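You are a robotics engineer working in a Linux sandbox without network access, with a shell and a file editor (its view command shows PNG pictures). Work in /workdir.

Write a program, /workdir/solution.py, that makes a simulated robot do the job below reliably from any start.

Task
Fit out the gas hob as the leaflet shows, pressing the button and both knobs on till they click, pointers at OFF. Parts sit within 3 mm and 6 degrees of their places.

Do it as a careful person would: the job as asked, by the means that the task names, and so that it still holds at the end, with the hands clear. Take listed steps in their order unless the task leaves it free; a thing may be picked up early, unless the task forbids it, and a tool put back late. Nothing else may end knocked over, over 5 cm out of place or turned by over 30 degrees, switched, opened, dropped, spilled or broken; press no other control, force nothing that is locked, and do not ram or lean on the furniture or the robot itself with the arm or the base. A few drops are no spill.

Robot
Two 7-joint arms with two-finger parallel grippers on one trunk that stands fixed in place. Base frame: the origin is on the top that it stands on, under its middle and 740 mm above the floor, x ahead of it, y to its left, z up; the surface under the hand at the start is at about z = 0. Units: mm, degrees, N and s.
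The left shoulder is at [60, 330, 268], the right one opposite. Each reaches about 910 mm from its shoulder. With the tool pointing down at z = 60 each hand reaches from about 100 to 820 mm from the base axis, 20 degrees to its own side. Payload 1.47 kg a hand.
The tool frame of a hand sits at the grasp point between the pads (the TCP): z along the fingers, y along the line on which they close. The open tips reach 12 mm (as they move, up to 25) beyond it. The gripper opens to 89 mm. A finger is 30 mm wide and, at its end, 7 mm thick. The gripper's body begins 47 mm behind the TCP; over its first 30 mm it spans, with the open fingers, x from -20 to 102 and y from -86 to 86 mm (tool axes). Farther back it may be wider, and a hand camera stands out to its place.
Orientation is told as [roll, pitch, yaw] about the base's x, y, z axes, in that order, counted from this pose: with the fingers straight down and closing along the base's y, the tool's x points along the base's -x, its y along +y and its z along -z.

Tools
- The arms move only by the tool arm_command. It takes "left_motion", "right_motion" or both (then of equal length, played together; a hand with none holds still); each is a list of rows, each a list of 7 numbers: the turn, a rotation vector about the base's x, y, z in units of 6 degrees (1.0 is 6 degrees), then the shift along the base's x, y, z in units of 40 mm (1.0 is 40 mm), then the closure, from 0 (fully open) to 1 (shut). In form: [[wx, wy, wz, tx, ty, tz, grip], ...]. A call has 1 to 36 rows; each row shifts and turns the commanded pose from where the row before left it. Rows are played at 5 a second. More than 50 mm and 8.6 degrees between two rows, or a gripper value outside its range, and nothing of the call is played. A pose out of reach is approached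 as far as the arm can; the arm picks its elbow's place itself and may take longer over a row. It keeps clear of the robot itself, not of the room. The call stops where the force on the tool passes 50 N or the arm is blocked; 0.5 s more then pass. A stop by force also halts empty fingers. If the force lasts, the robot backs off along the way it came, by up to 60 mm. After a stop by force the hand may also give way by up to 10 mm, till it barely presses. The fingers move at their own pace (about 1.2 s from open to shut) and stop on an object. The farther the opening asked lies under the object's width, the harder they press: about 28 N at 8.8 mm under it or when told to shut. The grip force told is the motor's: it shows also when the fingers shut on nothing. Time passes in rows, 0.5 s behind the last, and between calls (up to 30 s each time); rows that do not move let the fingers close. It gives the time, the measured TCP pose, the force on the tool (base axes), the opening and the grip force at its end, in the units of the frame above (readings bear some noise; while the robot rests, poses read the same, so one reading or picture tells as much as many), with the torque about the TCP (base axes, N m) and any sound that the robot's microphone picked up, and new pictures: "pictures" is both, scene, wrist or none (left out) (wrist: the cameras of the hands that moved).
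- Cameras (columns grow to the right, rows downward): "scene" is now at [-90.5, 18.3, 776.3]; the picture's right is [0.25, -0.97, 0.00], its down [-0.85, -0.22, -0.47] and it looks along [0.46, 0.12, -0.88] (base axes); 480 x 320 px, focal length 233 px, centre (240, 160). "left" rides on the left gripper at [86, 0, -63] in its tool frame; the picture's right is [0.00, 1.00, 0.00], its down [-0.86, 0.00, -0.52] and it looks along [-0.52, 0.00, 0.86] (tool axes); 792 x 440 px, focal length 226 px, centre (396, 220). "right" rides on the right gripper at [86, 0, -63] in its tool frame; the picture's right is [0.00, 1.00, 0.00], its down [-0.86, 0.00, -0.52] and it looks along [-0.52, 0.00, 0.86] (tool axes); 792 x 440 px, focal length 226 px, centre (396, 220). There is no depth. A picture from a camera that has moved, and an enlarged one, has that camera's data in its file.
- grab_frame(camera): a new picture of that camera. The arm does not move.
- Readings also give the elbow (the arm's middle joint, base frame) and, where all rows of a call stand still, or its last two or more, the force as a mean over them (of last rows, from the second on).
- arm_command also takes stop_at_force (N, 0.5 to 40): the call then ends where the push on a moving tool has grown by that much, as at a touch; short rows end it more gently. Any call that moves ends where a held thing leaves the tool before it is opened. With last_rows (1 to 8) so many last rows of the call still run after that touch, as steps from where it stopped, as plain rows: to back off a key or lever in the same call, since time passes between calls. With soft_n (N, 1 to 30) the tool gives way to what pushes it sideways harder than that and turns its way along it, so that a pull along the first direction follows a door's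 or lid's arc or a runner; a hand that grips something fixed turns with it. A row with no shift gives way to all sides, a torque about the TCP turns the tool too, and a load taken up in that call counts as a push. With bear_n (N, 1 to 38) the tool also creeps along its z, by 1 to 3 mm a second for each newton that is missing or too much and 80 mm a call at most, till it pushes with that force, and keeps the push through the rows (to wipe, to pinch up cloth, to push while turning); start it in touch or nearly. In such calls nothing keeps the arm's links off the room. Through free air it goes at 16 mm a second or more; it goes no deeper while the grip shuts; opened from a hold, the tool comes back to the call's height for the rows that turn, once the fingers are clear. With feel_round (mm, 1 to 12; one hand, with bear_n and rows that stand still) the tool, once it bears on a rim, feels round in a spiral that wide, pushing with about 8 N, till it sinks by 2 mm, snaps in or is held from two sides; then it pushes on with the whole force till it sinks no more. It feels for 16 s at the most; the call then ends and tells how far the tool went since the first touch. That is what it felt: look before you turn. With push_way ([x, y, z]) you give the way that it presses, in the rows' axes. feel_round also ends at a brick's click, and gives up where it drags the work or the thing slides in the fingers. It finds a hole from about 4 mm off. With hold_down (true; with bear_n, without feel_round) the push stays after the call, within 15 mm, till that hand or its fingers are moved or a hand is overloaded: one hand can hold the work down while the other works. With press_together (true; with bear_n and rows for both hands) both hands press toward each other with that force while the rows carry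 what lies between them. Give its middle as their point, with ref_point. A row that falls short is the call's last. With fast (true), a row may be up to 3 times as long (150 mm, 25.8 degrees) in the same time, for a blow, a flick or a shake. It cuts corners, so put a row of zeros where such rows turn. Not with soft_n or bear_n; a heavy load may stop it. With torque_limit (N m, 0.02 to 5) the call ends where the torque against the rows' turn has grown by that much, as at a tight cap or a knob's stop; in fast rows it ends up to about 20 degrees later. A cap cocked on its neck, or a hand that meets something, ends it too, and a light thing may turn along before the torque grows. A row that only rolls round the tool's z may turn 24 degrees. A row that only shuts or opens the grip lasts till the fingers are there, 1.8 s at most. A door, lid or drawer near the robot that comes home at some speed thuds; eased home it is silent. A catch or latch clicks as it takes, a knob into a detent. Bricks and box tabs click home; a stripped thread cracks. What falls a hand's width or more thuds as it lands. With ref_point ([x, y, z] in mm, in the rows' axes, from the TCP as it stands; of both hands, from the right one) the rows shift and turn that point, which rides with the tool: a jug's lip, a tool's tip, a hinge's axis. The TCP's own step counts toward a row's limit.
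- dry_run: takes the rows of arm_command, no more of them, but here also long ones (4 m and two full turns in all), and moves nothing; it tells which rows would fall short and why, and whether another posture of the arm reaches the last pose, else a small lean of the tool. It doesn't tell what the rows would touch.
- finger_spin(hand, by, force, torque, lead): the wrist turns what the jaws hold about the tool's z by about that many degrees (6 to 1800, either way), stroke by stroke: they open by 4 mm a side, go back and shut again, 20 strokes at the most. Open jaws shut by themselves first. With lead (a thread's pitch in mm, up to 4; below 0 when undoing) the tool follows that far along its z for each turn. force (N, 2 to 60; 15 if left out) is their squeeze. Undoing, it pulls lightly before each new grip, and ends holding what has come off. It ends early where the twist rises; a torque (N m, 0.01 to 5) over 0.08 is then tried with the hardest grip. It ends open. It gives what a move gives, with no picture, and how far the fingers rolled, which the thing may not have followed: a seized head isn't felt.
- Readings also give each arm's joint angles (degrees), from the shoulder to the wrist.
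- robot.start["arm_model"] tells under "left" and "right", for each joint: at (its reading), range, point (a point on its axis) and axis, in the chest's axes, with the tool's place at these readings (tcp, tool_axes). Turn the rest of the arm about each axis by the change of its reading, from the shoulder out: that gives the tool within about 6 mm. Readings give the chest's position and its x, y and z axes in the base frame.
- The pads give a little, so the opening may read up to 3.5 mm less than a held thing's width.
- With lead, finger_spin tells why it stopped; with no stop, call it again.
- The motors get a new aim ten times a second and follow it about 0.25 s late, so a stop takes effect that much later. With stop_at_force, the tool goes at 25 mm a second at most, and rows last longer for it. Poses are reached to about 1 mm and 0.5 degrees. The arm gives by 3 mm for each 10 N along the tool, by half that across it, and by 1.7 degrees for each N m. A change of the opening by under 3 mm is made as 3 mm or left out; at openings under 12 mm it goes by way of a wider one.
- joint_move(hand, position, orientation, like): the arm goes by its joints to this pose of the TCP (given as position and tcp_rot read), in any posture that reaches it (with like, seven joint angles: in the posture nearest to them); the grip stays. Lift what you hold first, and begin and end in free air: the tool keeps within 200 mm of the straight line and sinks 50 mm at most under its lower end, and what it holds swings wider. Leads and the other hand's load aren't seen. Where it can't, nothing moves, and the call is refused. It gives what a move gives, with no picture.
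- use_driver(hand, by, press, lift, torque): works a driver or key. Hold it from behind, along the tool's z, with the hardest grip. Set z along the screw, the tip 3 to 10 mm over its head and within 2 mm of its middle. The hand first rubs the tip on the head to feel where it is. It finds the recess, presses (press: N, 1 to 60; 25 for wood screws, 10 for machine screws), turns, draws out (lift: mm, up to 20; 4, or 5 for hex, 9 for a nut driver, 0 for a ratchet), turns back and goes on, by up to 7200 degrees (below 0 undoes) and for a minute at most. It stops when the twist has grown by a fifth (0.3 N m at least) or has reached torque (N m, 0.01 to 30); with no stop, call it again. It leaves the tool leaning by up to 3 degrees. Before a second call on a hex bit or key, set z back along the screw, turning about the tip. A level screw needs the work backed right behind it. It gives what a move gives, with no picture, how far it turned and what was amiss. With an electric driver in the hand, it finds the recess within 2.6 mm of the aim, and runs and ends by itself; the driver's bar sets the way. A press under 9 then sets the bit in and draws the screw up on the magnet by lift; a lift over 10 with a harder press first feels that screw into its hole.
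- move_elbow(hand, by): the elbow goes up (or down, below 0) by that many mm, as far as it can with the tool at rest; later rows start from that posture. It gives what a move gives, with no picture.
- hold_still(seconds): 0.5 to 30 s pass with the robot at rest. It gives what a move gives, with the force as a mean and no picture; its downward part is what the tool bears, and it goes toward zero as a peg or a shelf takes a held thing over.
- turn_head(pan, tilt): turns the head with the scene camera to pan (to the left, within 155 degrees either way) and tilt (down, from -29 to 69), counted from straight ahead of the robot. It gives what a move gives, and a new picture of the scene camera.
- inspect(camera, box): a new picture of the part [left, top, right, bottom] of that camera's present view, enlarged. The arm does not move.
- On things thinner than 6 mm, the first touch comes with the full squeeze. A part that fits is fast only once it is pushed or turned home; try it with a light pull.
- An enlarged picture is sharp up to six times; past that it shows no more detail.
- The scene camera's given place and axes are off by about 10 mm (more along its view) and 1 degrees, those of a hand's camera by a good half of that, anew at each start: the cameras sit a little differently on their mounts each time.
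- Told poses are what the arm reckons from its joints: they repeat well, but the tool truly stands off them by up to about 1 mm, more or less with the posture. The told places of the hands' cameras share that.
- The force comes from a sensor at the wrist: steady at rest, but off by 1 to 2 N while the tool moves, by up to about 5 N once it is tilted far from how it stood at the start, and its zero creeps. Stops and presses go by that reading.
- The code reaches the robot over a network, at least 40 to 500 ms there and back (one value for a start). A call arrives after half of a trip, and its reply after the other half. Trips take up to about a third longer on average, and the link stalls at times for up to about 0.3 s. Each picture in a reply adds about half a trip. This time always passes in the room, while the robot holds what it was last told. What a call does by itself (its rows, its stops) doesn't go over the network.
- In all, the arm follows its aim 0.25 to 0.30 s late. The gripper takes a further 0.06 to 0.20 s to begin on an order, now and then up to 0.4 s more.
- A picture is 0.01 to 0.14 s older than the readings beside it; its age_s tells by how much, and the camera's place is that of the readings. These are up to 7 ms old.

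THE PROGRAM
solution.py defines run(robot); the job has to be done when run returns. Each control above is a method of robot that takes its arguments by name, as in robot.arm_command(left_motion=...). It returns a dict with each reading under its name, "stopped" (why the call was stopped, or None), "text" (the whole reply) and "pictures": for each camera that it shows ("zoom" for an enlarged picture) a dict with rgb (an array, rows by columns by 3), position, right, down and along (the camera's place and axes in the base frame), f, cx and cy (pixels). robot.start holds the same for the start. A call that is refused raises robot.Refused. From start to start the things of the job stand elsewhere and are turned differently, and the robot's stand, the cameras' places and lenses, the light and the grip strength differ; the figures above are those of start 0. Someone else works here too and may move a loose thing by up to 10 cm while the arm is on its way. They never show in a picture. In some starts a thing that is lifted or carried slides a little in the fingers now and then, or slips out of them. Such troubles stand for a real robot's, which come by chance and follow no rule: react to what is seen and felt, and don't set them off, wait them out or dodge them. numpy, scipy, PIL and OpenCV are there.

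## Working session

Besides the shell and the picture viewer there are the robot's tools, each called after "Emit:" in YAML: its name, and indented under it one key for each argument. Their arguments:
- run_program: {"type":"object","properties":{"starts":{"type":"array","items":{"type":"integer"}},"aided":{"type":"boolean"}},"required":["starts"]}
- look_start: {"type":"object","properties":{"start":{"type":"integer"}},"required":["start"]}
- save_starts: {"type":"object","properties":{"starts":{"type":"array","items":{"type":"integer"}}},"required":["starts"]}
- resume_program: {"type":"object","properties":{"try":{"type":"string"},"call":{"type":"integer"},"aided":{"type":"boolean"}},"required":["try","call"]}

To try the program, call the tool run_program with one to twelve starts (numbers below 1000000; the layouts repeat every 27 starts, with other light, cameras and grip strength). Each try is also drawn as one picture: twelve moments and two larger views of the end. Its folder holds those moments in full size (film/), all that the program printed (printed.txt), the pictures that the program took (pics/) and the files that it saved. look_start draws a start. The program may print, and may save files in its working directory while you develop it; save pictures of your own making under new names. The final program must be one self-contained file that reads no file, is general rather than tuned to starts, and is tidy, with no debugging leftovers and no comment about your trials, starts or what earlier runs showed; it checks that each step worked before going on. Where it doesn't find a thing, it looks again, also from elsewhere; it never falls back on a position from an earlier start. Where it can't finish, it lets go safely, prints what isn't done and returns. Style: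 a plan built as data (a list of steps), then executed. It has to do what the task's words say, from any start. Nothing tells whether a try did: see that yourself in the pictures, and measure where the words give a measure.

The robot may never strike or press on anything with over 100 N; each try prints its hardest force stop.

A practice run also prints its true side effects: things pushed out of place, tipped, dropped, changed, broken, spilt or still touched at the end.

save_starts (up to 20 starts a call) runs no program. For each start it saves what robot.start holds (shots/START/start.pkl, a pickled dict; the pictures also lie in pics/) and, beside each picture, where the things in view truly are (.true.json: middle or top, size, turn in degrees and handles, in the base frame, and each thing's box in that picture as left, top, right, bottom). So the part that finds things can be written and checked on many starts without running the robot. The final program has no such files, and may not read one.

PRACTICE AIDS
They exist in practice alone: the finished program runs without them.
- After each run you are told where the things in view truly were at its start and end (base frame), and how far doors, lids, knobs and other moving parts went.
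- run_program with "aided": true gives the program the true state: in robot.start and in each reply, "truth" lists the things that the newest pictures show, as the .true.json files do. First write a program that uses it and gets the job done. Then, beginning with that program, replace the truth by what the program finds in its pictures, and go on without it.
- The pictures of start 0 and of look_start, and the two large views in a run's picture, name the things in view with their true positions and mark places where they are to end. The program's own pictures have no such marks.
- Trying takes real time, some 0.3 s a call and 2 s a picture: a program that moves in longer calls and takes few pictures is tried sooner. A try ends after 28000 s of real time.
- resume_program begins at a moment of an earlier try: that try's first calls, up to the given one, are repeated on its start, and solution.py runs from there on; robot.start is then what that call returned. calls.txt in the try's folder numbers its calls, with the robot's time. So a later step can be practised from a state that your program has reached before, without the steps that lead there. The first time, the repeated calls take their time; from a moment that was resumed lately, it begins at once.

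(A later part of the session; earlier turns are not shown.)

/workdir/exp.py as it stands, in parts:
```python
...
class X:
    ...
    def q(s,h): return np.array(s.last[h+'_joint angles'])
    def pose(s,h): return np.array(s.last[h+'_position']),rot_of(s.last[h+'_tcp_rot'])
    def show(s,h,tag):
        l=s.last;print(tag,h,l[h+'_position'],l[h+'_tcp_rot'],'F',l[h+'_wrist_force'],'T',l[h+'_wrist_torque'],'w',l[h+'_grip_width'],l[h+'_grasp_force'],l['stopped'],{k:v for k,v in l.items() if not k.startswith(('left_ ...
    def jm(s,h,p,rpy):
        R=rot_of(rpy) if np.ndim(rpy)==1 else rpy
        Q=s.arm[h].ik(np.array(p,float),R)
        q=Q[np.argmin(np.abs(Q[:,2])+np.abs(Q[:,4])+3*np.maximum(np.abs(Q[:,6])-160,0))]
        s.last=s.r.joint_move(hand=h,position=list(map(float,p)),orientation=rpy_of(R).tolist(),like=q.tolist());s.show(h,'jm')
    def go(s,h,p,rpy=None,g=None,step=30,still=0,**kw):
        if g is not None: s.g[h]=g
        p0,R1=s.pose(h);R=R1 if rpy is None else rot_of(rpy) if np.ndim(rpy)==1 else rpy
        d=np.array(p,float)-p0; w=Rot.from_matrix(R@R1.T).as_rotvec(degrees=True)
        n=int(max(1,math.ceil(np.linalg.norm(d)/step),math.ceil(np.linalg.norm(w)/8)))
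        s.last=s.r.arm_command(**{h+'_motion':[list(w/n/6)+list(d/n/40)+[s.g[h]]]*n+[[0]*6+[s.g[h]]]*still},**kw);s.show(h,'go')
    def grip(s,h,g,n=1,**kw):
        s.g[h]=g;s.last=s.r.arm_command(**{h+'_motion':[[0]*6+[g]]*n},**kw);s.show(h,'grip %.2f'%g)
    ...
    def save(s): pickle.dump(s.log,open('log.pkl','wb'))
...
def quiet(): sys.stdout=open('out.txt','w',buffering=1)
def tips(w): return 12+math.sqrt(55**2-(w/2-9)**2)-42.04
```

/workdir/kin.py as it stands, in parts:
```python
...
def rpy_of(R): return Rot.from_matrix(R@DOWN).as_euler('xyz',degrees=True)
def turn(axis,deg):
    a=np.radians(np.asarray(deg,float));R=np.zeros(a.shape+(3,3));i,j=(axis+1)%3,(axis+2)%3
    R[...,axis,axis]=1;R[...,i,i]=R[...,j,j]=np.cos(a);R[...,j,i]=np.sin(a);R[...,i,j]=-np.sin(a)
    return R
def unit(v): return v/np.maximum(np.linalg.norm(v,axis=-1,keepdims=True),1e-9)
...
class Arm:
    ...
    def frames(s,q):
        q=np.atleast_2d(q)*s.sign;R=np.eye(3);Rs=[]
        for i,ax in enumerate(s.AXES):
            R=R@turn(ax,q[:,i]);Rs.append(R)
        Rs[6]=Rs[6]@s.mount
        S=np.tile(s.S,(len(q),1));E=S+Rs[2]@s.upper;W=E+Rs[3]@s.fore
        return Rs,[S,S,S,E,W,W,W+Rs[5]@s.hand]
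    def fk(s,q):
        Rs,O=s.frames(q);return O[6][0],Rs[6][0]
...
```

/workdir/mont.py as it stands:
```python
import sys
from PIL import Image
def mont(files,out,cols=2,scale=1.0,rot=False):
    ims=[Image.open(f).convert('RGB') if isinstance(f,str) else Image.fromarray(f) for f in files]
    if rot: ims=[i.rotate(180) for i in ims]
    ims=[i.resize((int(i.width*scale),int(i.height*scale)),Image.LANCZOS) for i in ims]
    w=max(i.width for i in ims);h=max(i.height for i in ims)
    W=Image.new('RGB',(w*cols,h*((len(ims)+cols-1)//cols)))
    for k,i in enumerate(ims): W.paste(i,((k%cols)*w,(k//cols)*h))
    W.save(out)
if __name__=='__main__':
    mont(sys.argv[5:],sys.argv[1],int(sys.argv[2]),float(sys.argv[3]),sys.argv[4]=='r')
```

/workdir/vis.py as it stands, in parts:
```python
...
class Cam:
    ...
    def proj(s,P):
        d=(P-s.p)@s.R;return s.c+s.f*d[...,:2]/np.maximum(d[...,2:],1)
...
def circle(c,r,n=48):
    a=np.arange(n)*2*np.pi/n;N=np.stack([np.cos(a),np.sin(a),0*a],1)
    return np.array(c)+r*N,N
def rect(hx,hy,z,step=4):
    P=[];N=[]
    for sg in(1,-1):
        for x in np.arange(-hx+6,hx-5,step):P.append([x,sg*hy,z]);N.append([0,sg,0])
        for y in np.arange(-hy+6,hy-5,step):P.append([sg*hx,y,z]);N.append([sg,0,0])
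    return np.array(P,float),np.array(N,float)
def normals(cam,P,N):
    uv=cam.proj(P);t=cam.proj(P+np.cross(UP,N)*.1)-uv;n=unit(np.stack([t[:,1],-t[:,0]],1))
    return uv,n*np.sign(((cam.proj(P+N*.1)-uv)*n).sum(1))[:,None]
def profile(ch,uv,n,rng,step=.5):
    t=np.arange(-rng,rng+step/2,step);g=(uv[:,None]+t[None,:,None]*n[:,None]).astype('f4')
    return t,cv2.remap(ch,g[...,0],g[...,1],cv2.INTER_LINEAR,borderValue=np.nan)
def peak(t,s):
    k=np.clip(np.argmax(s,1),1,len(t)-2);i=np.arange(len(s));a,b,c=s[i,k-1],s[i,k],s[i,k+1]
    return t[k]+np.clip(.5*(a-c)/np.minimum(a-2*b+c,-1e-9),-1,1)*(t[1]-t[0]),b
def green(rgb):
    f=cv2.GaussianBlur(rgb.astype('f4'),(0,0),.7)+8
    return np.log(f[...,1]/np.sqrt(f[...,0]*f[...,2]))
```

View /workdir/v/a.png

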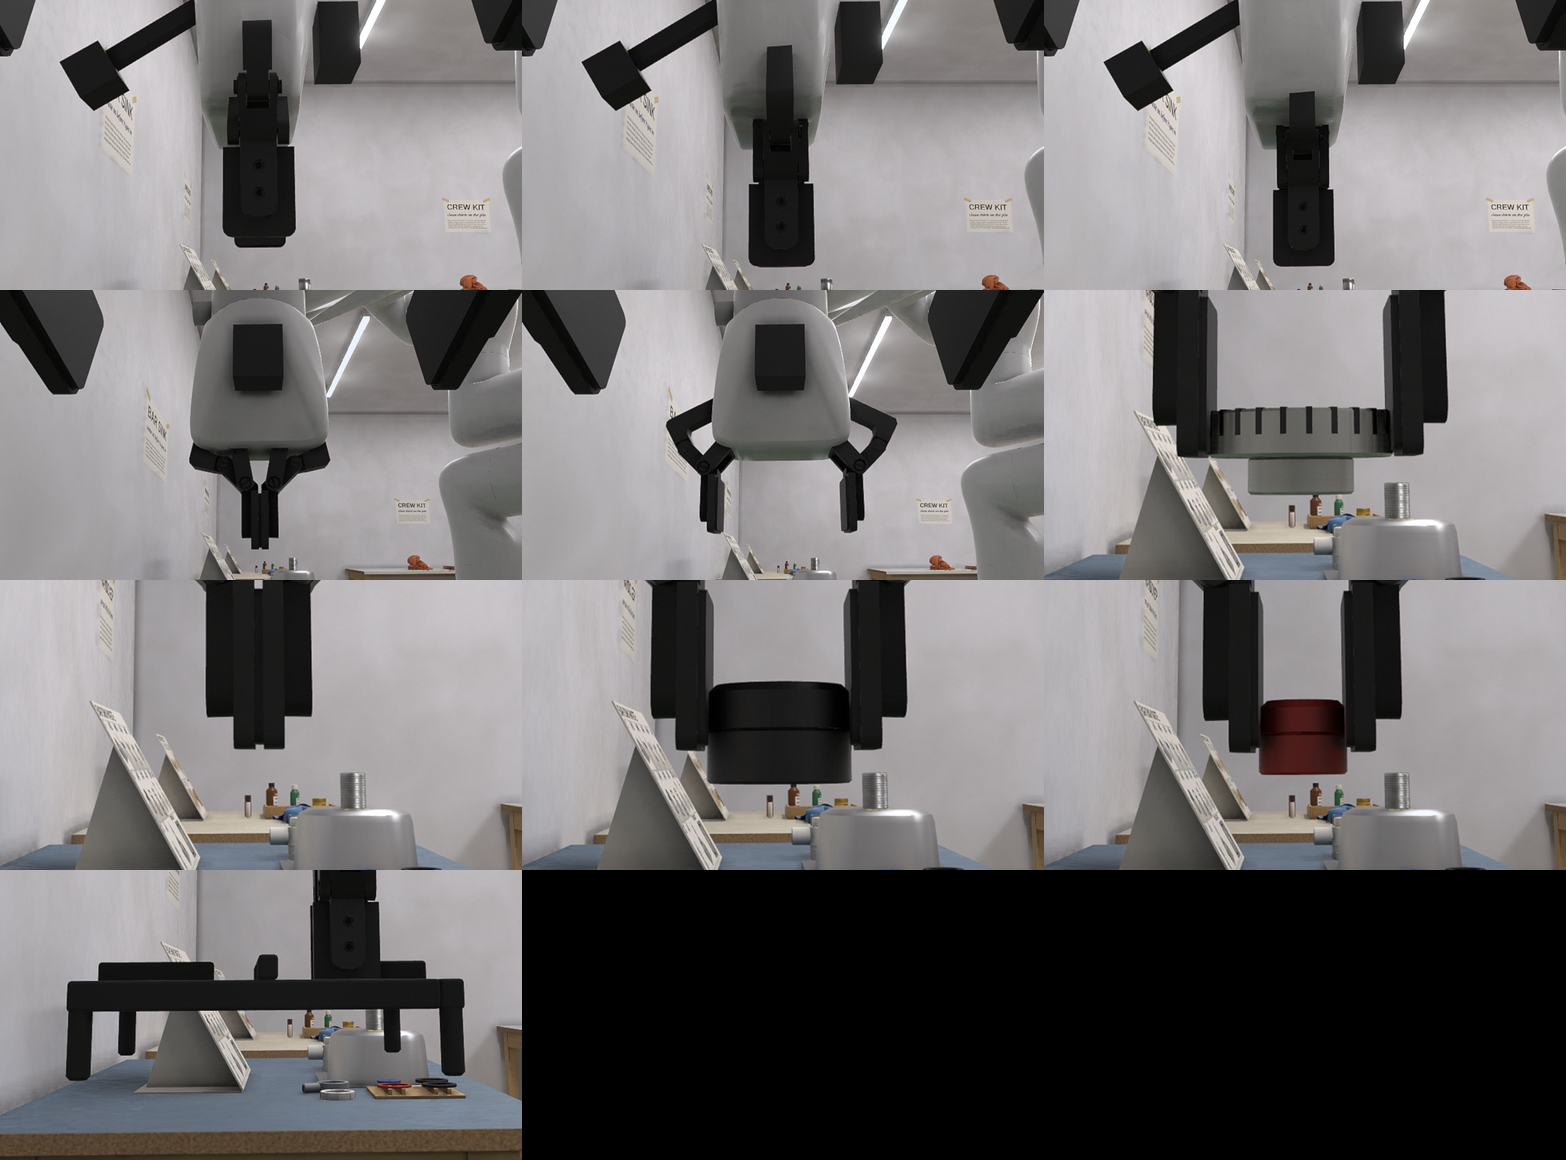

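View /workdir/v/b.png

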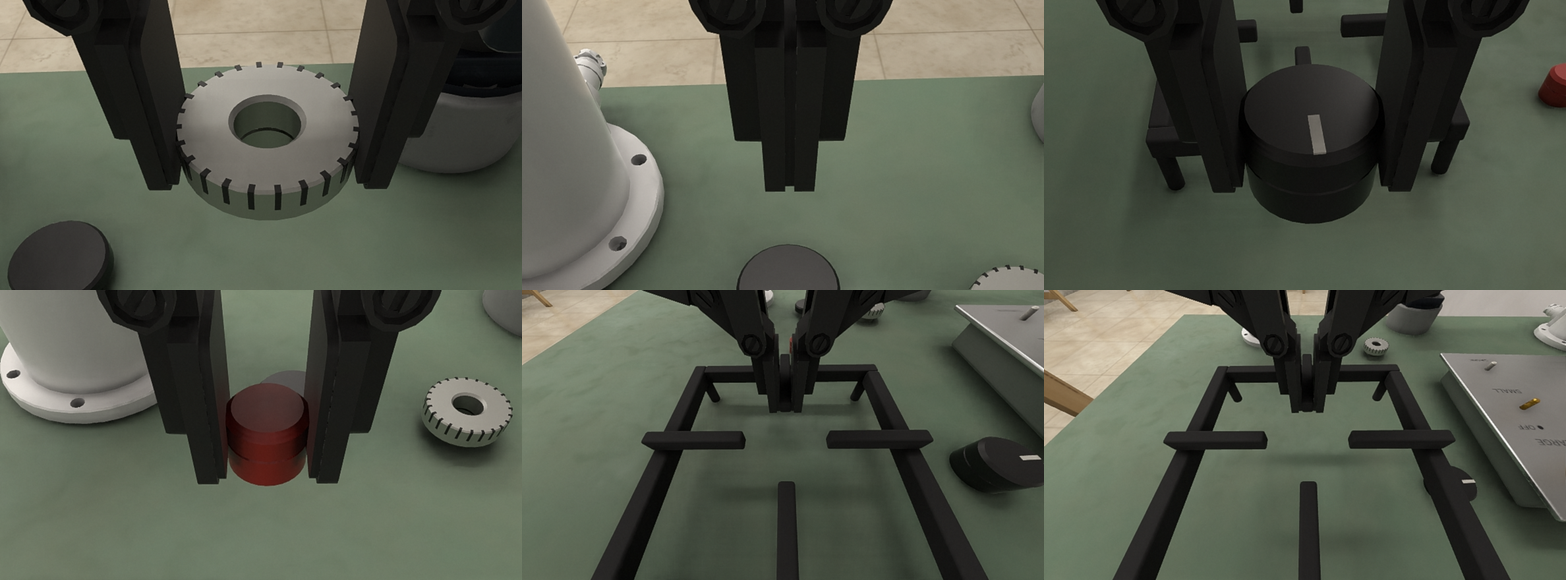

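```bash
cd /workdir; sed -e "s/, \"[a-z]* joints allow[^}]*//" -e "s/'time_s': //" runs/009_start0/out.txt | cut -c1-260 | awk 'NR>=30 && NR<=38'; grep -n "stopped in" runs/009_start0/out.txt | cut -c110-400
```

```text
go right [126.6, -104.0, 120.1] [0.0, 0.1, 179.8] F [-0.1, 0.0, 0.2] T [0.0, -0.01, 0.0] w 62.3 0.0 None {64.4}
grip 0.30 right [126.8, -103.8, 120.1] [0.1, 0.1, 179.8] F [-0.2, -0.2, 0.3] T [0.04, -0.03, -0.01] w 62.3 0.1 None {65.3}
jm right [113.4, -200.1, 120.1] [0.0, -0.1, 179.7] F [-0.4, -0.1, 0.1] T [0.02, -0.07, 0.0] w 62.3 0.1 None {67.5}
go right [113.6, -199.5, 98.9] [0.2, -0.2, 179.6] F [-0.4, -0.2, 0.8] T [0.04, -0.07, -0.01] w 62.3 0.0 None {68.4, 'right hand out of reach, approached as far as the arm can': 'row 1 (row 1: joint 2, 4 at its end (1 is at the shoulder); short by 8.0 mm and 0.
grip 1.00 right [113.5, -199.4, 98.8] [0.2, -0.1, -179.9] F [-0.2, 0.1, 0.2] T [-0.01, -0.04, 0.0] w 0.0 22.5 None {70.1}
go right [112.9, -199.8, 120.0] [0.2, -0.2, -179.9] F [-0.4, -0.2, 0.2] T [0.03, -0.06, 0.0] w 0.0 22.1 None {71.8}
jm right [380.6, -60.1, 199.4] [-0.1, 0.0, 90.1] F [-0.3, 0.1, 0.2] T [-0.03, -0.04, 0.0] w 0.0 22.4 None {75.0}
jm right [112.6, -200.2, 119.4] [0.0, -0.1, 180.0] F [-0.5, 0.2, 0.4] T [-0.01, -0.08, 0.0] w 0.0 22.7 None {78.1}
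go right [113.2, -199.3, 98.8] [0.1, -0.3, 179.8] F [-0.3, 0.0, 0.3] T [0.0, -0.05, 0.0] w 0.0 22.0 None {79.0, 'right hand out of reach, approached as far as the arm can': 'row 1 (row 1: joint 2, 4 at its end (1 is at the shoulder); short by 7.0 mm and 0.0 de
ped in row 13 (right hand): the force on the tool changed by as much as was asked; the commanded pose now lies on the row's line, as far along as the tool got {'time_s': 33.5, "right joints allow a turn about the tool's z of": [130.0, -210.0], 'stopped in row 13 (right hand)': "the force on
d in row 14 (right hand): the force on the tool changed by as much as was asked; the commanded pose now lies on the row's line, as far along as the tool got {'time_s': 42.9, "right joints allow a turn about the tool's z of": [110.0, -240.0], 'stopped in row 14 (right hand)': "the force on t
```

```bash
cd /workdir; cat > t3.py <<'EOF'
from vis import *
import pickle
from mont import mont
np.set_printoptions(precision=2,suppress=True,linewidth=150)
L=pickle.load(open('runs/008_start0/log.pkl','rb'))
x0=pickle.load(open('v/x.pkl','rb'))
for k in (3,9): x0[k:k+3]+=3*np.array([0,-.517,.856])
F=[['dot',183.1,99.6,42,2.6,1],['dot',183.1,25.3,42,2.6,1],
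['cupi',42.2,0,56,15,0],['cupo',42.2,0,56.3,24.7,0],['cupi',-133,0,56,22,0],['cupo',-133,0,56.3,31.7,0],
['si',116,74,47.3,5.9,0],['so',116,74,47.3,8.8,0],['si',-32,-74,47.3,5.9,0],['so',-32,-74,47.3,8.8,0],['si',-59,74,47.3,5.9,0],['so',-59,74,47.3,8.8,0],
['sp',183,73,55.6,2.9,0],['sp',183,-2,55.6,2.9,0],['st',183,-74,52.6,2.9,0],['el',42.2,32,62.5,3,0]]
G=[green(p['rgb']) for p in L];Y=[np.log(cv2.GaussianBlur(p['rgb'].astype('f4'),(0,0),.7)+10) for p in L]
nF=len(F);nV=len(L)//2
x=np.r_[x0,230,115,np.array([f[1:5] for f in F]).ravel(),np.zeros(nV*6)]
def cam(i,x):
    pic=L[i];c=Cam(pic,x[3:9] if pic['hand']=='left' else x[9:15]);e=x[17+4*nF+6*(i//2):][:6]
    c.p=c.p+e[:3];c.R=Rot.from_rotvec(e[3:],degrees=True).as_matrix()@c.R;return c
def place(P,x): return P@turn(2,x[2]).T+[x[0],x[1],0]
PR,NR=rect(230,115,42,6);PC,NC=circle([0,0,0],1,24)
def model(x):
    f=x[17:17+4*nF].reshape(-1,4)
    return np.concatenate([PR+NR*[x[15]-230,x[16]-115,0]]+[v[:3]+v[3]*NC for v in f]),np.concatenate([NR]+[NC]*nF)
xi=x.copy()
for rng in (1.5,1,.7,.5):
    obs=[];P,N=model(x);W=place(P,x);Nw=N@turn(2,x[2]).T;isr=np.arange(len(P))<len(PR)
    for i,pic in enumerate(L):
        c=cam(i,x);uv,n=normals(c,W,Nw);k=pic['f']/226
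        t,pr=profile(G[i],uv,n,rng*k+1);ok=np.isfinite(pr).all(1)&((W-c.p)@c.R[:,2]>20)
        o,s=peak(t,np.nan_to_num(np.gradient(pr,axis=1)));ok1=ok&(s>.012)&isr&(((c.p-W)*Nw).sum(1)<0)
        t,pr=profile(Y[i],uv,n,rng*k+.5);o2,s=peak(t,np.nan_to_num(np.linalg.norm(np.gradient(pr,axis=1),axis=2)))
        ok2=ok&~isr&(s>.025)&(np.linalg.norm(W-c.p,axis=1)/pic['f']<.8)
        o=np.where(isr,o,o2);ok=ok1|ok2
        obs.append((ok,(uv+o[:,None]*n)[ok],n[ok]))
    def res(x):
        W=place(model(x)[0],x)
        return np.concatenate([((cam(i,x).proj(W[ok])-m)*n).sum(1) for i,(ok,m,n) in enumerate(obs)])
    pw=np.r_[np.zeros(17),np.ones(4*nF)*.3,np.tile([2,2,2,15,15,15],nV)]
    from scipy.optimize import approx_fprime
    for it in range(3):
        r=res(x);J=approx_fprime(x,res,1e-4);w=1/(1+(r/.4)**2)
        x=x-np.linalg.solve((J.T*w)@J+np.diag(pw**2+1e-6),J.T@(w*r)+pw**2*(x-xi))
    print(rng,x[:17],np.median(np.abs(r)),len(r))
for f,v in zip(F,x[17:17+4*nF].reshape(-1,4)): print(f[0],v)
print(x[17+4*nF:].reshape(-1,6).T)
pickle.dump(x,open('v/x2.pkl','wb'))
ims=[]
for i in (1,9,19,17):
    im=cv2.resize(L[i]['rgb'],None,fx=3,fy=3,interpolation=cv2.INTER_CUBIC)
    for u in cam(i,x).proj(place(model(x)[0],x)):
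        if np.abs(u).max()<3000: cv2.circle(im,tuple(((u+.5)*3-.5).round().astype(int)),1,(255,0,0),-1)
    ims.append(im[300:900,700:1500])
mont(ims,'v/a.png',2)
EOF
time python3 t3.py
```

```text
1.5 [305.9  206.47 -89.23  -1.8   -0.51   1.46  -0.11   0.4    0.62  -0.75   1.54   7.     0.07   0.47   0.33 229.56 114.48] 0.29793080535567973 5405
1 [305.89 206.46 -89.22  -1.78  -0.62   1.46  -0.13   0.39   0.62  -0.75   1.51   7.03   0.07   0.48   0.31 229.52 114.45] 0.26742236488587257 5447
0.7 [305.89 206.44 -89.21  -1.79  -0.66   1.5   -0.13   0.4    0.61  -0.76   1.48   7.07   0.06   0.48   0.31 229.46 114.41] 0.24473495239934512 5452
0.5 [305.88 206.44 -89.21  -1.79  -0.69   1.5   -0.13   0.4    0.61  -0.76   1.48   7.09   0.06   0.49   0.3  229.45 114.4 ] 0.24135542600877902 5451
dot [183.2   99.44  42.51   2.6 ]
dot [183.19  25.29  42.63   2.62]
cupi [41.87 -0.05 56.36 15.39]
cupo [42.    0.21 55.21 24.74]
cupi [-134.     -0.12   55.65   21.49]
cupo [-134.88    0.09   55.67   31.75]
si [115.99  73.93  46.33   5.9 ]
so [116.06  74.    46.93   9.26]
si [-32.13 -73.85  46.69   5.9 ]
so [-32.44 -74.3   46.55   9.27]
si [-60.93  73.73  46.71   5.92]
so [-60.06  73.97  47.27   8.5 ]
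sp [183.11  72.16  54.83   2.88]
sp [183.04  -2.01  55.21   2.85]
st [183.04 -73.9   52.57   2.93]
el [41.94 31.91 61.43  3.  ]
[[-0.1   0.16  0.05 -0.01 -0.03 -0.12  0.07  0.01  0.11  0.   -0.02 -0.13  0.05 -0.02 -0.02]
 [ 0.13 -0.12  0.17 -0.11  0.32  0.05  0.16  0.07 -0.02 -0.19 -0.07  0.08 -0.16 -0.28 -0.02]
 [ 0.03  0.08 -0.14 -0.03 -0.16 -0.1   0.26  0.06 -0.08 -0.18  0.07  0.16  0.01  0.02  0.01]
 [-0.01  0.   -0.03 -0.02 -0.01 -0.   -0.    0.02  0.03 -0.    0.01 -0.04 -0.02 -0.03  0.01]
 [-0.03  0.03 -0.    0.02  0.03 -0.    0.01  0.03 -0.01 -0.   -0.02 -0.04  0.   -0.   -0.05]
 [ 0.01 -0.01  0.    0.04 -0.01 -0.02 -0.02  0.01 -0.02 -0.01  0.01 -0.   -0.01  0.02  0.02]]
real	0m6.231s
user	0m6.310s
sys	0m0.584s
```

View /workdir/v/a.png

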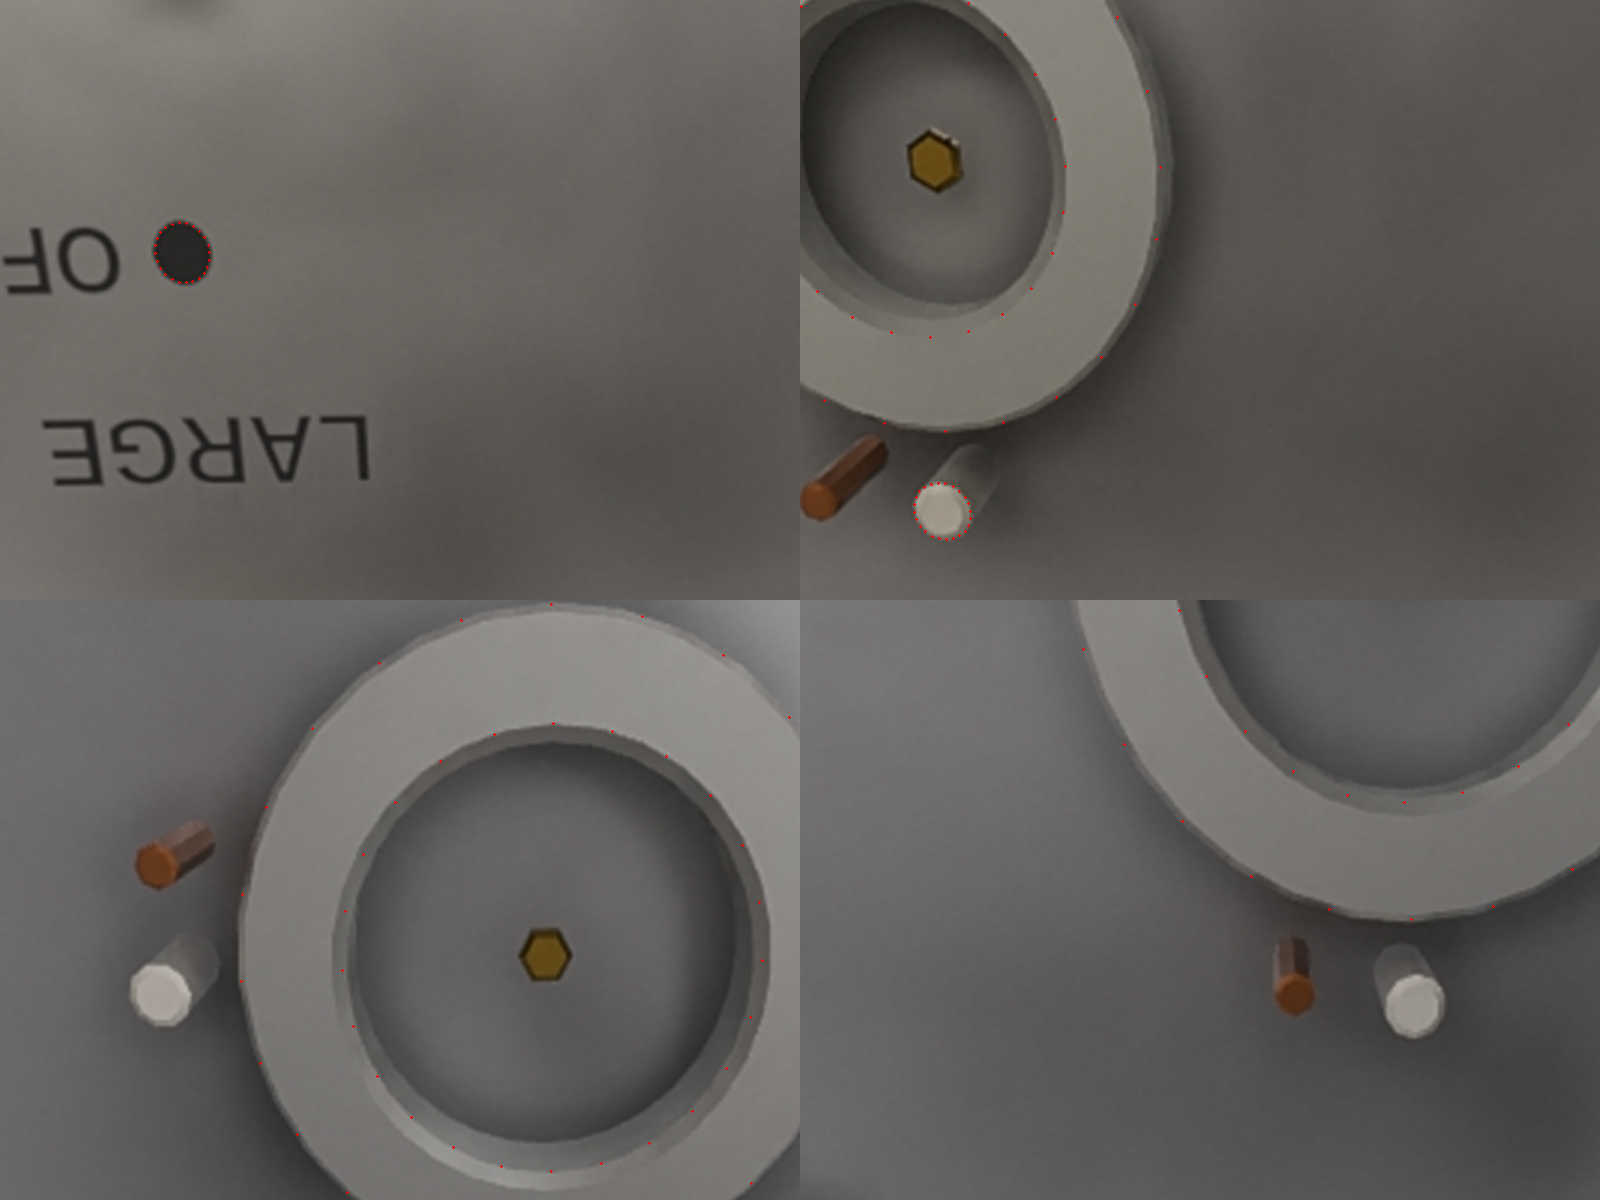

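```bash
cd /workdir; cat >> exp.py <<'EOF'
def show(s,h,tag):
    l=s.last
    ex=[ln[:230] for ln in l['text'].split('\n') if not ln.startswith(('left_','right_','chest','head','time_s')) and 'joints allow' not in ln]
    if tag!='jm' or ex: print(tag,l[h+'_position'],l[h+'_tcp_rot'],'F',l[h+'_wrist_force'],'w',l[h+'_grip_width'],l['time_s'],*[e.replace('the commanded pose now lies on the row\'s line, as far along as the tool got','').replace('the force on the tool changed by as much as was asked','touch') for e in ex])
X.show=show
EOF
cat kin.py exp.py > solution.py; cat >> solution.py <<'EOF'
def run(robot):
    quiet()
    x=X(robot);h='right'
    def H(a,b): return (np.array([305.88,206.44,0])+turn(2,-89.21)@[a,b,0])[:2]
    def pick(h,P,w,z,yaw):
        print('--- pick',P)
        x.grip(h,1-(w+16)/88.7)
        x.jm(h,[*P,140],(0,0,yaw));x.go(h,[*P,z+tips(w)],still=1)
        x.grip(h,1);x.go(h,[*P,140])
    x.jm('left',[300,600,300],(0,0,180))
    pick(h,(127,-104),46,10.5,180)
    T=H(42,0)
    x.jm(h,[*T,140],(0,0,180));x.go(h,[*T,60+33.6]);x.go(h,[*T,40+33.6],step=2,stop_at_force=5,still=0);x.grip(h,1,2)
    x.grip(h,.35);x.go(h,[*T,140]);x.pic(h,'a',P=[*T,60],half=40)
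    x.jm(h,[400,-400,300],(0,0,180))
    h='left'
    x.jm(h,[400,100,300],(0,0,180));x.jm(h,[200,-130,200],(0,0,90))
    pick(h,(113,-200),46,9.5,150)
    x.pic(h,'held',box=[252,200,540,360])
    x.jm(h,[250,-50,140],(0,0,150))
    x.jm(h,[*T,140],(0,0,180));x.go(h,[*T,70+32.6]);x.go(h,[*T,50+32.6],step=2,stop_at_force=5,still=0);x.grip(h,1,2)
    x.grip(h,.35);x.go(h,[*T,140]);x.pic(h,'a',P=[*T,60],half=40)
    x.jm(h,[300,600,300],(0,0,180))
    h='right'
    c=(np.array([399,-222,0])+turn(2,4)@[-42,0,0])[:2]
    pick(h,c,8,37,184)
    T=H(42,-42)
    x.jm(h,[*T,150],(0,0,180.79));x.go(h,[*T,52+62]);x.pic(h,'a');x.go(h,[*T,36+62],step=2,stop_at_force=12,still=0);x.grip(h,1,2)
    x.grip(h,.7);x.go(h,[*T,200]);x.pic(h,'a')
    pick(h,(393,-72),36,9,-84)
    T=H(183,-2)
    x.jm(h,[*T,140],(0,0,-84+.79-96));x.go(h,[*T,62+33.2]);x.pic(h,'a',box=[252,180,540,340]);x.go(h,[*T,36+33.2],step=1,stop_at_force=4,still=0);x.grip(h,1,2)
    for f in (8,8,8,8):
        p=x.pose(h)[0];x.go(h,p-[0,0,8],step=1,stop_at_force=f);x.grip(h,1,2)
    x.grip(h,.45);x.go(h,[*T,140]);x.pic(h,'a',P=[*T,60],half=40)
    pick(h,(234,-216),22,7,180)
    T=H(183,-74)
    x.jm(h,[*T,140],(0,0,180));x.go(h,[*T,60+32]);x.go(h,[*T,36+32],step=1,stop_at_force=4,still=0);x.grip(h,1,2)
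    x.grip(h,.6);x.go(h,[*T,110]);x.grip(h,1);x.go(h,[*T,70],step=1,stop_at_force=3)
    for f in (8,8,8,8):
        p=x.pose(h)[0];x.go(h,p-[0,0,8],step=1,stop_at_force=f);x.grip(h,1,2)
    x.go(h,[*T,140]);x.grip(h,0);x.pic(h,'a')
    x.save()
EOF
```

```text
(no output)
```

Emit:
run_program:
  starts: [0]

```text
start 0: the program crashed; ended at 34 s after 18 calls; force stops 0; side effects: none; picture: runs/010_start0/film.png
truly, at the start (base frame, mm): gas hob middle [306.0, 206.0, 33.0], turned -89.0 degrees; large burner crown middle [173.0, 491.0, 10.0], turned -77.0 degrees; large burner cap middle [315.0, 646.0, 8.0], turned 74.0 degrees; pan support middle [492.0, 572.0, 24.0], turned 42.0 degrees; small burner crown middle [127.0, -104.0, 10.0], turned 141.0 degrees; small burner cap middle [113.0, -200.0, 8.0], turned -56.0 degrees; pan support middle [399.0, -222.0, 24.0], turned 4.0 degrees; hob knob middle [393.0, -72.0, 12.0], turned 6.0 degrees; spark button middle [234.0, -216.0, 9.0], turned 167.0 degrees; gas hob leaflet middle [661.0, 216.0, 133.0], turned -90.0 degrees
truly, at the end (base frame, mm): gas hob middle [306.0, 206.0, 33.0], turned -89.0 degrees; large burner crown middle [173.0, 491.0, 10.0], turned -77.0 degrees; large burner cap middle [315.0, 646.0, 8.0], turned 74.0 degrees; pan support middle [492.0, 572.0, 24.0], turned 42.0 degrees; small burner crown middle [306.0, 164.0, 57.0], turned 140.0 degrees; small burner cap middle [113.0, -200.0, 8.0], turned -56.0 degrees; pan support middle [399.0, -222.0, 24.0], turned 4.0 degrees; hob knob middle [393.0, -72.0, 12.0], turned 6.0 degrees; spark button middle [234.0, -216.0, 9.0], turned 167.0 degrees
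Traceback (most recent call last):
  File "solution.py", line 119, in run
    pick(h,(113,-200),46,9.5,150)
    ~~~~^^^^^^^^^^^^^^^^^^^^^^^^^
  File "solution.py", line 109, in pick
    x.jm(h,[*P,140],(0,0,yaw));x.go(h,[*P,z+tips(w)],still=1)
    ~~~~^^^^^^^^^^^^^^^^^^^^^^
  File "solution.py", line 75, in jm
    s.last=s.r.joint_move(hand=h,position=list(map(float,p)),orientation=rpy_of(R).tolist(),like=q.tolist());s.show(h,'jm')
           ~~~~~~~~~~~~~~^^^^^^^^^^^^^^^^^^^^^^^^^^^^^^^^^^^^^^^^^^^^^^^^^^^^^^^^^^^^^^^^^^^^^^^^^^^^^^^^^^^
Refused: it found no way there; nothing moved
```

```bash
cd /workdir; cat > body.py <<'EOF'
from kin import *
def tips(w): return 12+math.sqrt(55**2-(w/2-9)**2)-42.04
def beads(a,b,r,n): return [(*p,r) for p in np.linspace(a,b,n)]
LINKS={
 0:[(0,0,-80,50),(0,-30,-30,58),(0,-45,0,55)],
 1:[(0,45,0,55),(0,25,60,55),(0,0,120,52),(0,0,175,50)],
 2:[(10,0,225,52),(52,-40,293,52),(30,-30,260,50)],
 3:[(0,45,0,52),(-30,30,45,50),(-70,5,95,46),(-77,0,150,44)],
 4:[(0,0,-150,42),(0,-20,-100,42),(0,-45,-55,38),(0,-55,0,40)],
 5:[(0,0,0,44),(-40,0,5,40),(-76,0,0,44),(-76,0,50,42)],
}
def hand_spheres(w):
    t=tips(w);y=w/2
    s=[(0,0,-150,42),(0,-14,-115,40),(0,14,-115,40),(-48,0,-110,20),(-48,0,-88,18),(90,0,-68,20),(68,0,-88,12),(50,0,-100,12)]
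    s+=beads((0,-30,-70),(0,30,-70),27,3)
    for g in(1,-1):
        s+=[(0,g*(y+8),t-55,15),(0,g*(y+28),t-72,15),(0,g*(y+14),t-88,14)]
        s+=beads((0,g*(y+7),t-15),(0,g*(y+7),t-40),9,3)
        for x in(-11,0,11): s+=beads((x,g*(y+3.5),t-4),(x,g*(y+3.5),t-40),4.5,4)
    return np.array(s,float)
FIXED=[(0,0,-255,60),(0,0,-200,50),(0,0,-140,48),(-80,0,-235,28)]
MAST=[(0,0,10,55),(0,0,50,55),(20,0,95,35),(-20,0,95,35)]+beads((-20,0,150),(-80,0,750),40,12)
def spheres(arm,q,w,side=1):
    Rs,O=arm.frames(q);out=[]
    for k,L in list(LINKS.items())+[(6,hand_spheres(w))]:
        L=np.array(L,float)
        if k<6:L[:,1]*=side
        out.append(np.c_[O[k][0]+L[:,:3]@Rs[k][0].T,L[:,3]])
    return np.concatenate(out)
EOF
cat > t.py <<'EOF'
from vis import *
from body import *
import pickle,json
from PIL import Image
from mont import mont
d=pickle.load(open('shots/0/start.pkl','rb'))
A={h:Arm(d,h) for h in('left','right')}
x=pickle.load(open('v/x2.pkl','rb'))
fix={'left':x[3:9],'right':x[9:15],'scene':np.zeros(6)}
def draw(pic,cam,qs,ws,sc=1):
    c=Cam(pic,fix[cam]);im=cv2.resize(pic['rgb'],None,fx=sc,fy=sc)
    S=[np.array(MAST,float)]
    for h in A:
        if h!=cam: S.append(spheres(A[h],qs[h],ws[h],1 if h=='right' else -1))
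        S.append(np.array(FIXED,float)+[*A[h].S,0])
    for s in np.concatenate(S):
        v=s[:3]-c.p;D=np.linalg.norm(v)
        if v@c.R[:,2]<s[3]+10:continue
        u=v/D;a=unit(np.cross(u,[.1,.2,1]));b=np.cross(u,a);t=np.linspace(0,6.28,30)[:,None]
        P=c.p+u*math.sqrt(D*D-s[3]**2)+s[3]*(a*np.cos(t)+b*np.sin(t))
        cv2.polylines(im,[(c.proj(P)*sc).astype('i4')],True,(255,0,0),1)
    return im
def load(f):
    p=json.load(open(f+'.json'));p={k:np.array(v) if isinstance(v,list) else v for k,v in p.items()};p['rgb']=np.array(Image.open(f+'.png').convert('RGB'));return p
ims=[]
for s in (0,19):
    e=pickle.load(open(f'shots/{s}/start.pkl','rb'));ims.append(draw(e['pictures']['scene'],'scene',{h:e[h+'_joint angles'] for h in A},{h:88 for h in A},1.5))
q={'left':[-66.1,-30.1,-2.7,110,-1.1,100.1,-98.5],'right':[-70.8,-29.9,.2,69.7,.6,80.1,-.2]}
ims.append(draw(load('runs/007_start0/pics/030_scene'),'scene',q,{h:88 for h in A},1.5))
q['right']=[57.3,-9.8,2.4,109.8,.5,80.3,-.6]
ims.append(draw(load('runs/007_start0/pics/032_right'),'right',q,{h:88 for h in A}))
L=[p for p in pickle.load(open('runs/009_start0/log.pkl','rb')) if p['tag']=='grip']
for p in (L[0],L[4]):
    l=p['last'];ims.append(draw(p,'left',{h:l[h+'_joint angles'] for h in A},{h:l[h+'_grip_width'] for h in A})[::-1,::-1])
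mont(ims,'v/a.png',2)
EOF
python3 t.py
```

```text
(no output)
```

View /workdir/v/a.png

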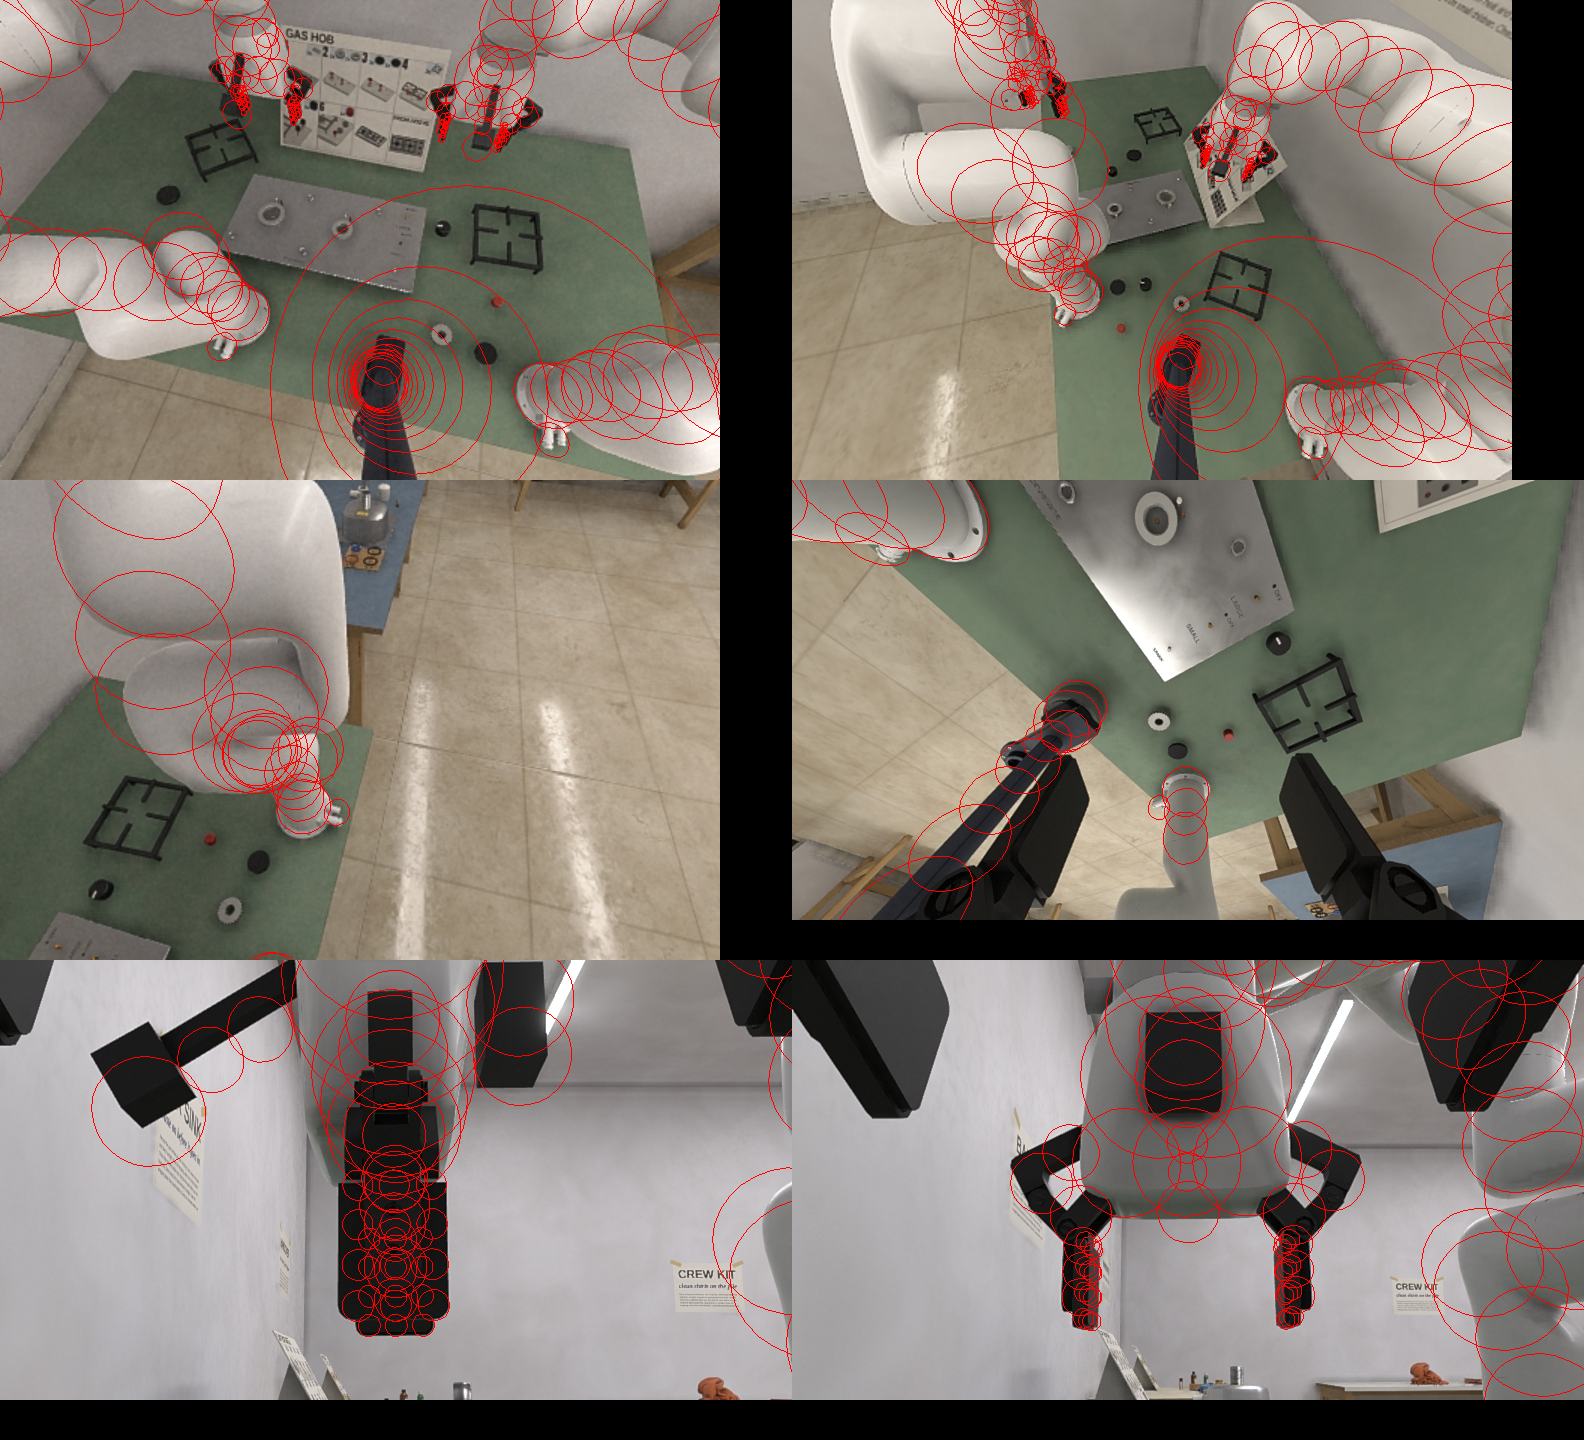

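```bash
cd /workdir; cat kin.py exp.py > solution.py; cat >> solution.py <<'EOF'
def run(robot):
    quiet()
    x=X(robot)
    def jq(h,q):
        p,R=x.arm[h].fk(q);x.last=robot.joint_move(hand=h,position=p.tolist(),orientation=rpy_of(R).tolist(),like=list(q))
    for h,o,sg in (('right','left',1),('left','right',-1)):
        jq(h,[0,-10,0,110,0,80,0]);jq(o,[0,-10,0,110,0,80,0])
        jq(h,[0,-10,0,60,0,60,0]);jq(h,[0,0,0,20,0,0,0])
        jq(o,[0,-20,0,80,0,80,0])
        x.jm(o,[420,sg*120,560],(0,-59,-sg*125))
        x.pic(o,'side')
        for a in (55,-35):
            jq(h,[a,0,0,20,0,0,0]);x.pic(o,'side')
        jq(o,[0,-20,0,80,0,80,0])
        jq(h,[0,-10,0,60,0,60,0])
    x.save()
EOF
```

```text
(no output)
```

Emit:
run_program:
  starts: [0]

```text
start 0: the program ran to its end; ended at 54 s after 26 calls; force stops 0; side effects: none; picture: runs/011_start0/film.png
truly, at the start (base frame, mm): gas hob middle [306.0, 206.0, 33.0], turned -89.0 degrees; large burner crown middle [173.0, 491.0, 10.0], turned -77.0 degrees; large burner cap middle [315.0, 646.0, 8.0], turned 74.0 degrees; pan support middle [492.0, 572.0, 24.0], turned 42.0 degrees; small burner crown middle [127.0, -104.0, 10.0], turned 141.0 degrees; small burner cap middle [113.0, -200.0, 8.0], turned -56.0 degrees; pan support middle [399.0, -222.0, 24.0], turned 4.0 degrees; hob knob middle [393.0, -72.0, 12.0], turned 6.0 degrees; spark button middle [234.0, -216.0, 9.0], turned 167.0 degrees; gas hob leaflet middle [661.0, 216.0, 133.0], turned -90.0 degrees
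truly, at the end (base frame, mm): gas hob middle [306.0, 206.0, 33.0], turned -89.0 degrees; large burner crown middle [173.0, 491.0, 10.0], turned -77.0 degrees; large burner cap middle [315.0, 646.0, 8.0], turned 74.0 degrees; pan support middle [492.0, 572.0, 24.0], turned 42.0 degrees; small burner crown middle [127.0, -104.0, 10.0], turned 141.0 degrees; small burner cap middle [113.0, -200.0, 8.0], turned -56.0 degrees; pan support middle [399.0, -222.0, 24.0], turned 4.0 degrees; hob knob middle [149.0, 568.0, 12.0], turned -68.0 degrees; hob knob middle [393.0, -72.0, 12.0], turned 6.0 degrees; spark button middle [234.0, -216.0, 9.0], turned 167.0 degrees
```

```bash
cd /workdir; cat > t.py <<'EOF'
from vis import *
import pickle
from mont import mont
L=pickle.load(open('runs/011_start0/log.pkl','rb'))
x=pickle.load(open('v/x2.pkl','rb'))
fix={'left':x[3:9],'right':x[9:15]}
ims=[]
for p in L:
    h='left' if p['hand']=='right' else 'right';sg=1 if h=='left' else -1
    q=p['last'][h+'_joint angles'];c=Cam(p,fix[p['hand']])
    a=-sg*(q[0]+q[2]);R=turn(2,a);S=np.array([60,sg*330,0])
    loc=R.T@(c.p-S);ax=0 if abs(loc[1])>abs(loc[0]) else 1
    U,Z=np.meshgrid(np.arange(-200,200,1.5),np.arange(1050,-20,-1.5))
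    P=np.zeros(U.shape+(3,));P[...,ax]=U;P[...,2]=Z
    uv=c.proj(P@R.T+S).astype('f4');im=cv2.remap(p['rgb'],uv[...,0],uv[...,1],cv2.INTER_LINEAR)
    im=np.clip((im.astype('f4')-60)*1.7,0,255).astype('u1')
    for u in range(-150,200,50): cv2.line(im,(int((u+200)/1.5),0),(int((u+200)/1.5),900),(255,0,0) if u==0 else (255,255,0),1)
    for z in range(68,1050,100): cv2.line(im,(0,int((1050-z)/1.5)),(300,int((1050-z)/1.5)),(255,0,0) if z==268 else (255,255,0),1)
    cv2.putText(im,f'{h} {"xy"[ax]} {loc.round()[:2]}',(2,15),0,.5,(0,0,255));print(h,q)
    ims.append(im)
mont(ims,'v/a.png',6)
EOF
python3 t.py
```

```text
right [1.0, 1.6, -1.0, 17.1, 0.5, 1.5, -0.4]
right [31.0, 1.1, 24.9, 18.2, -4.3, 0.7, 3.1]
right [-18.5, 0.9, -17.2, 18.6, 2.1, 0.4, -1.4]
left [0.0, 0.2, 0.0, 19.6, 0.0, 0.4, 0.2]
left [27.5, -0.3, 27.2, 20.6, 1.2, -0.5, -0.9]
left [-16.9, -0.9, -16.7, 21.7, -0.8, -0.9, -0.6]
```

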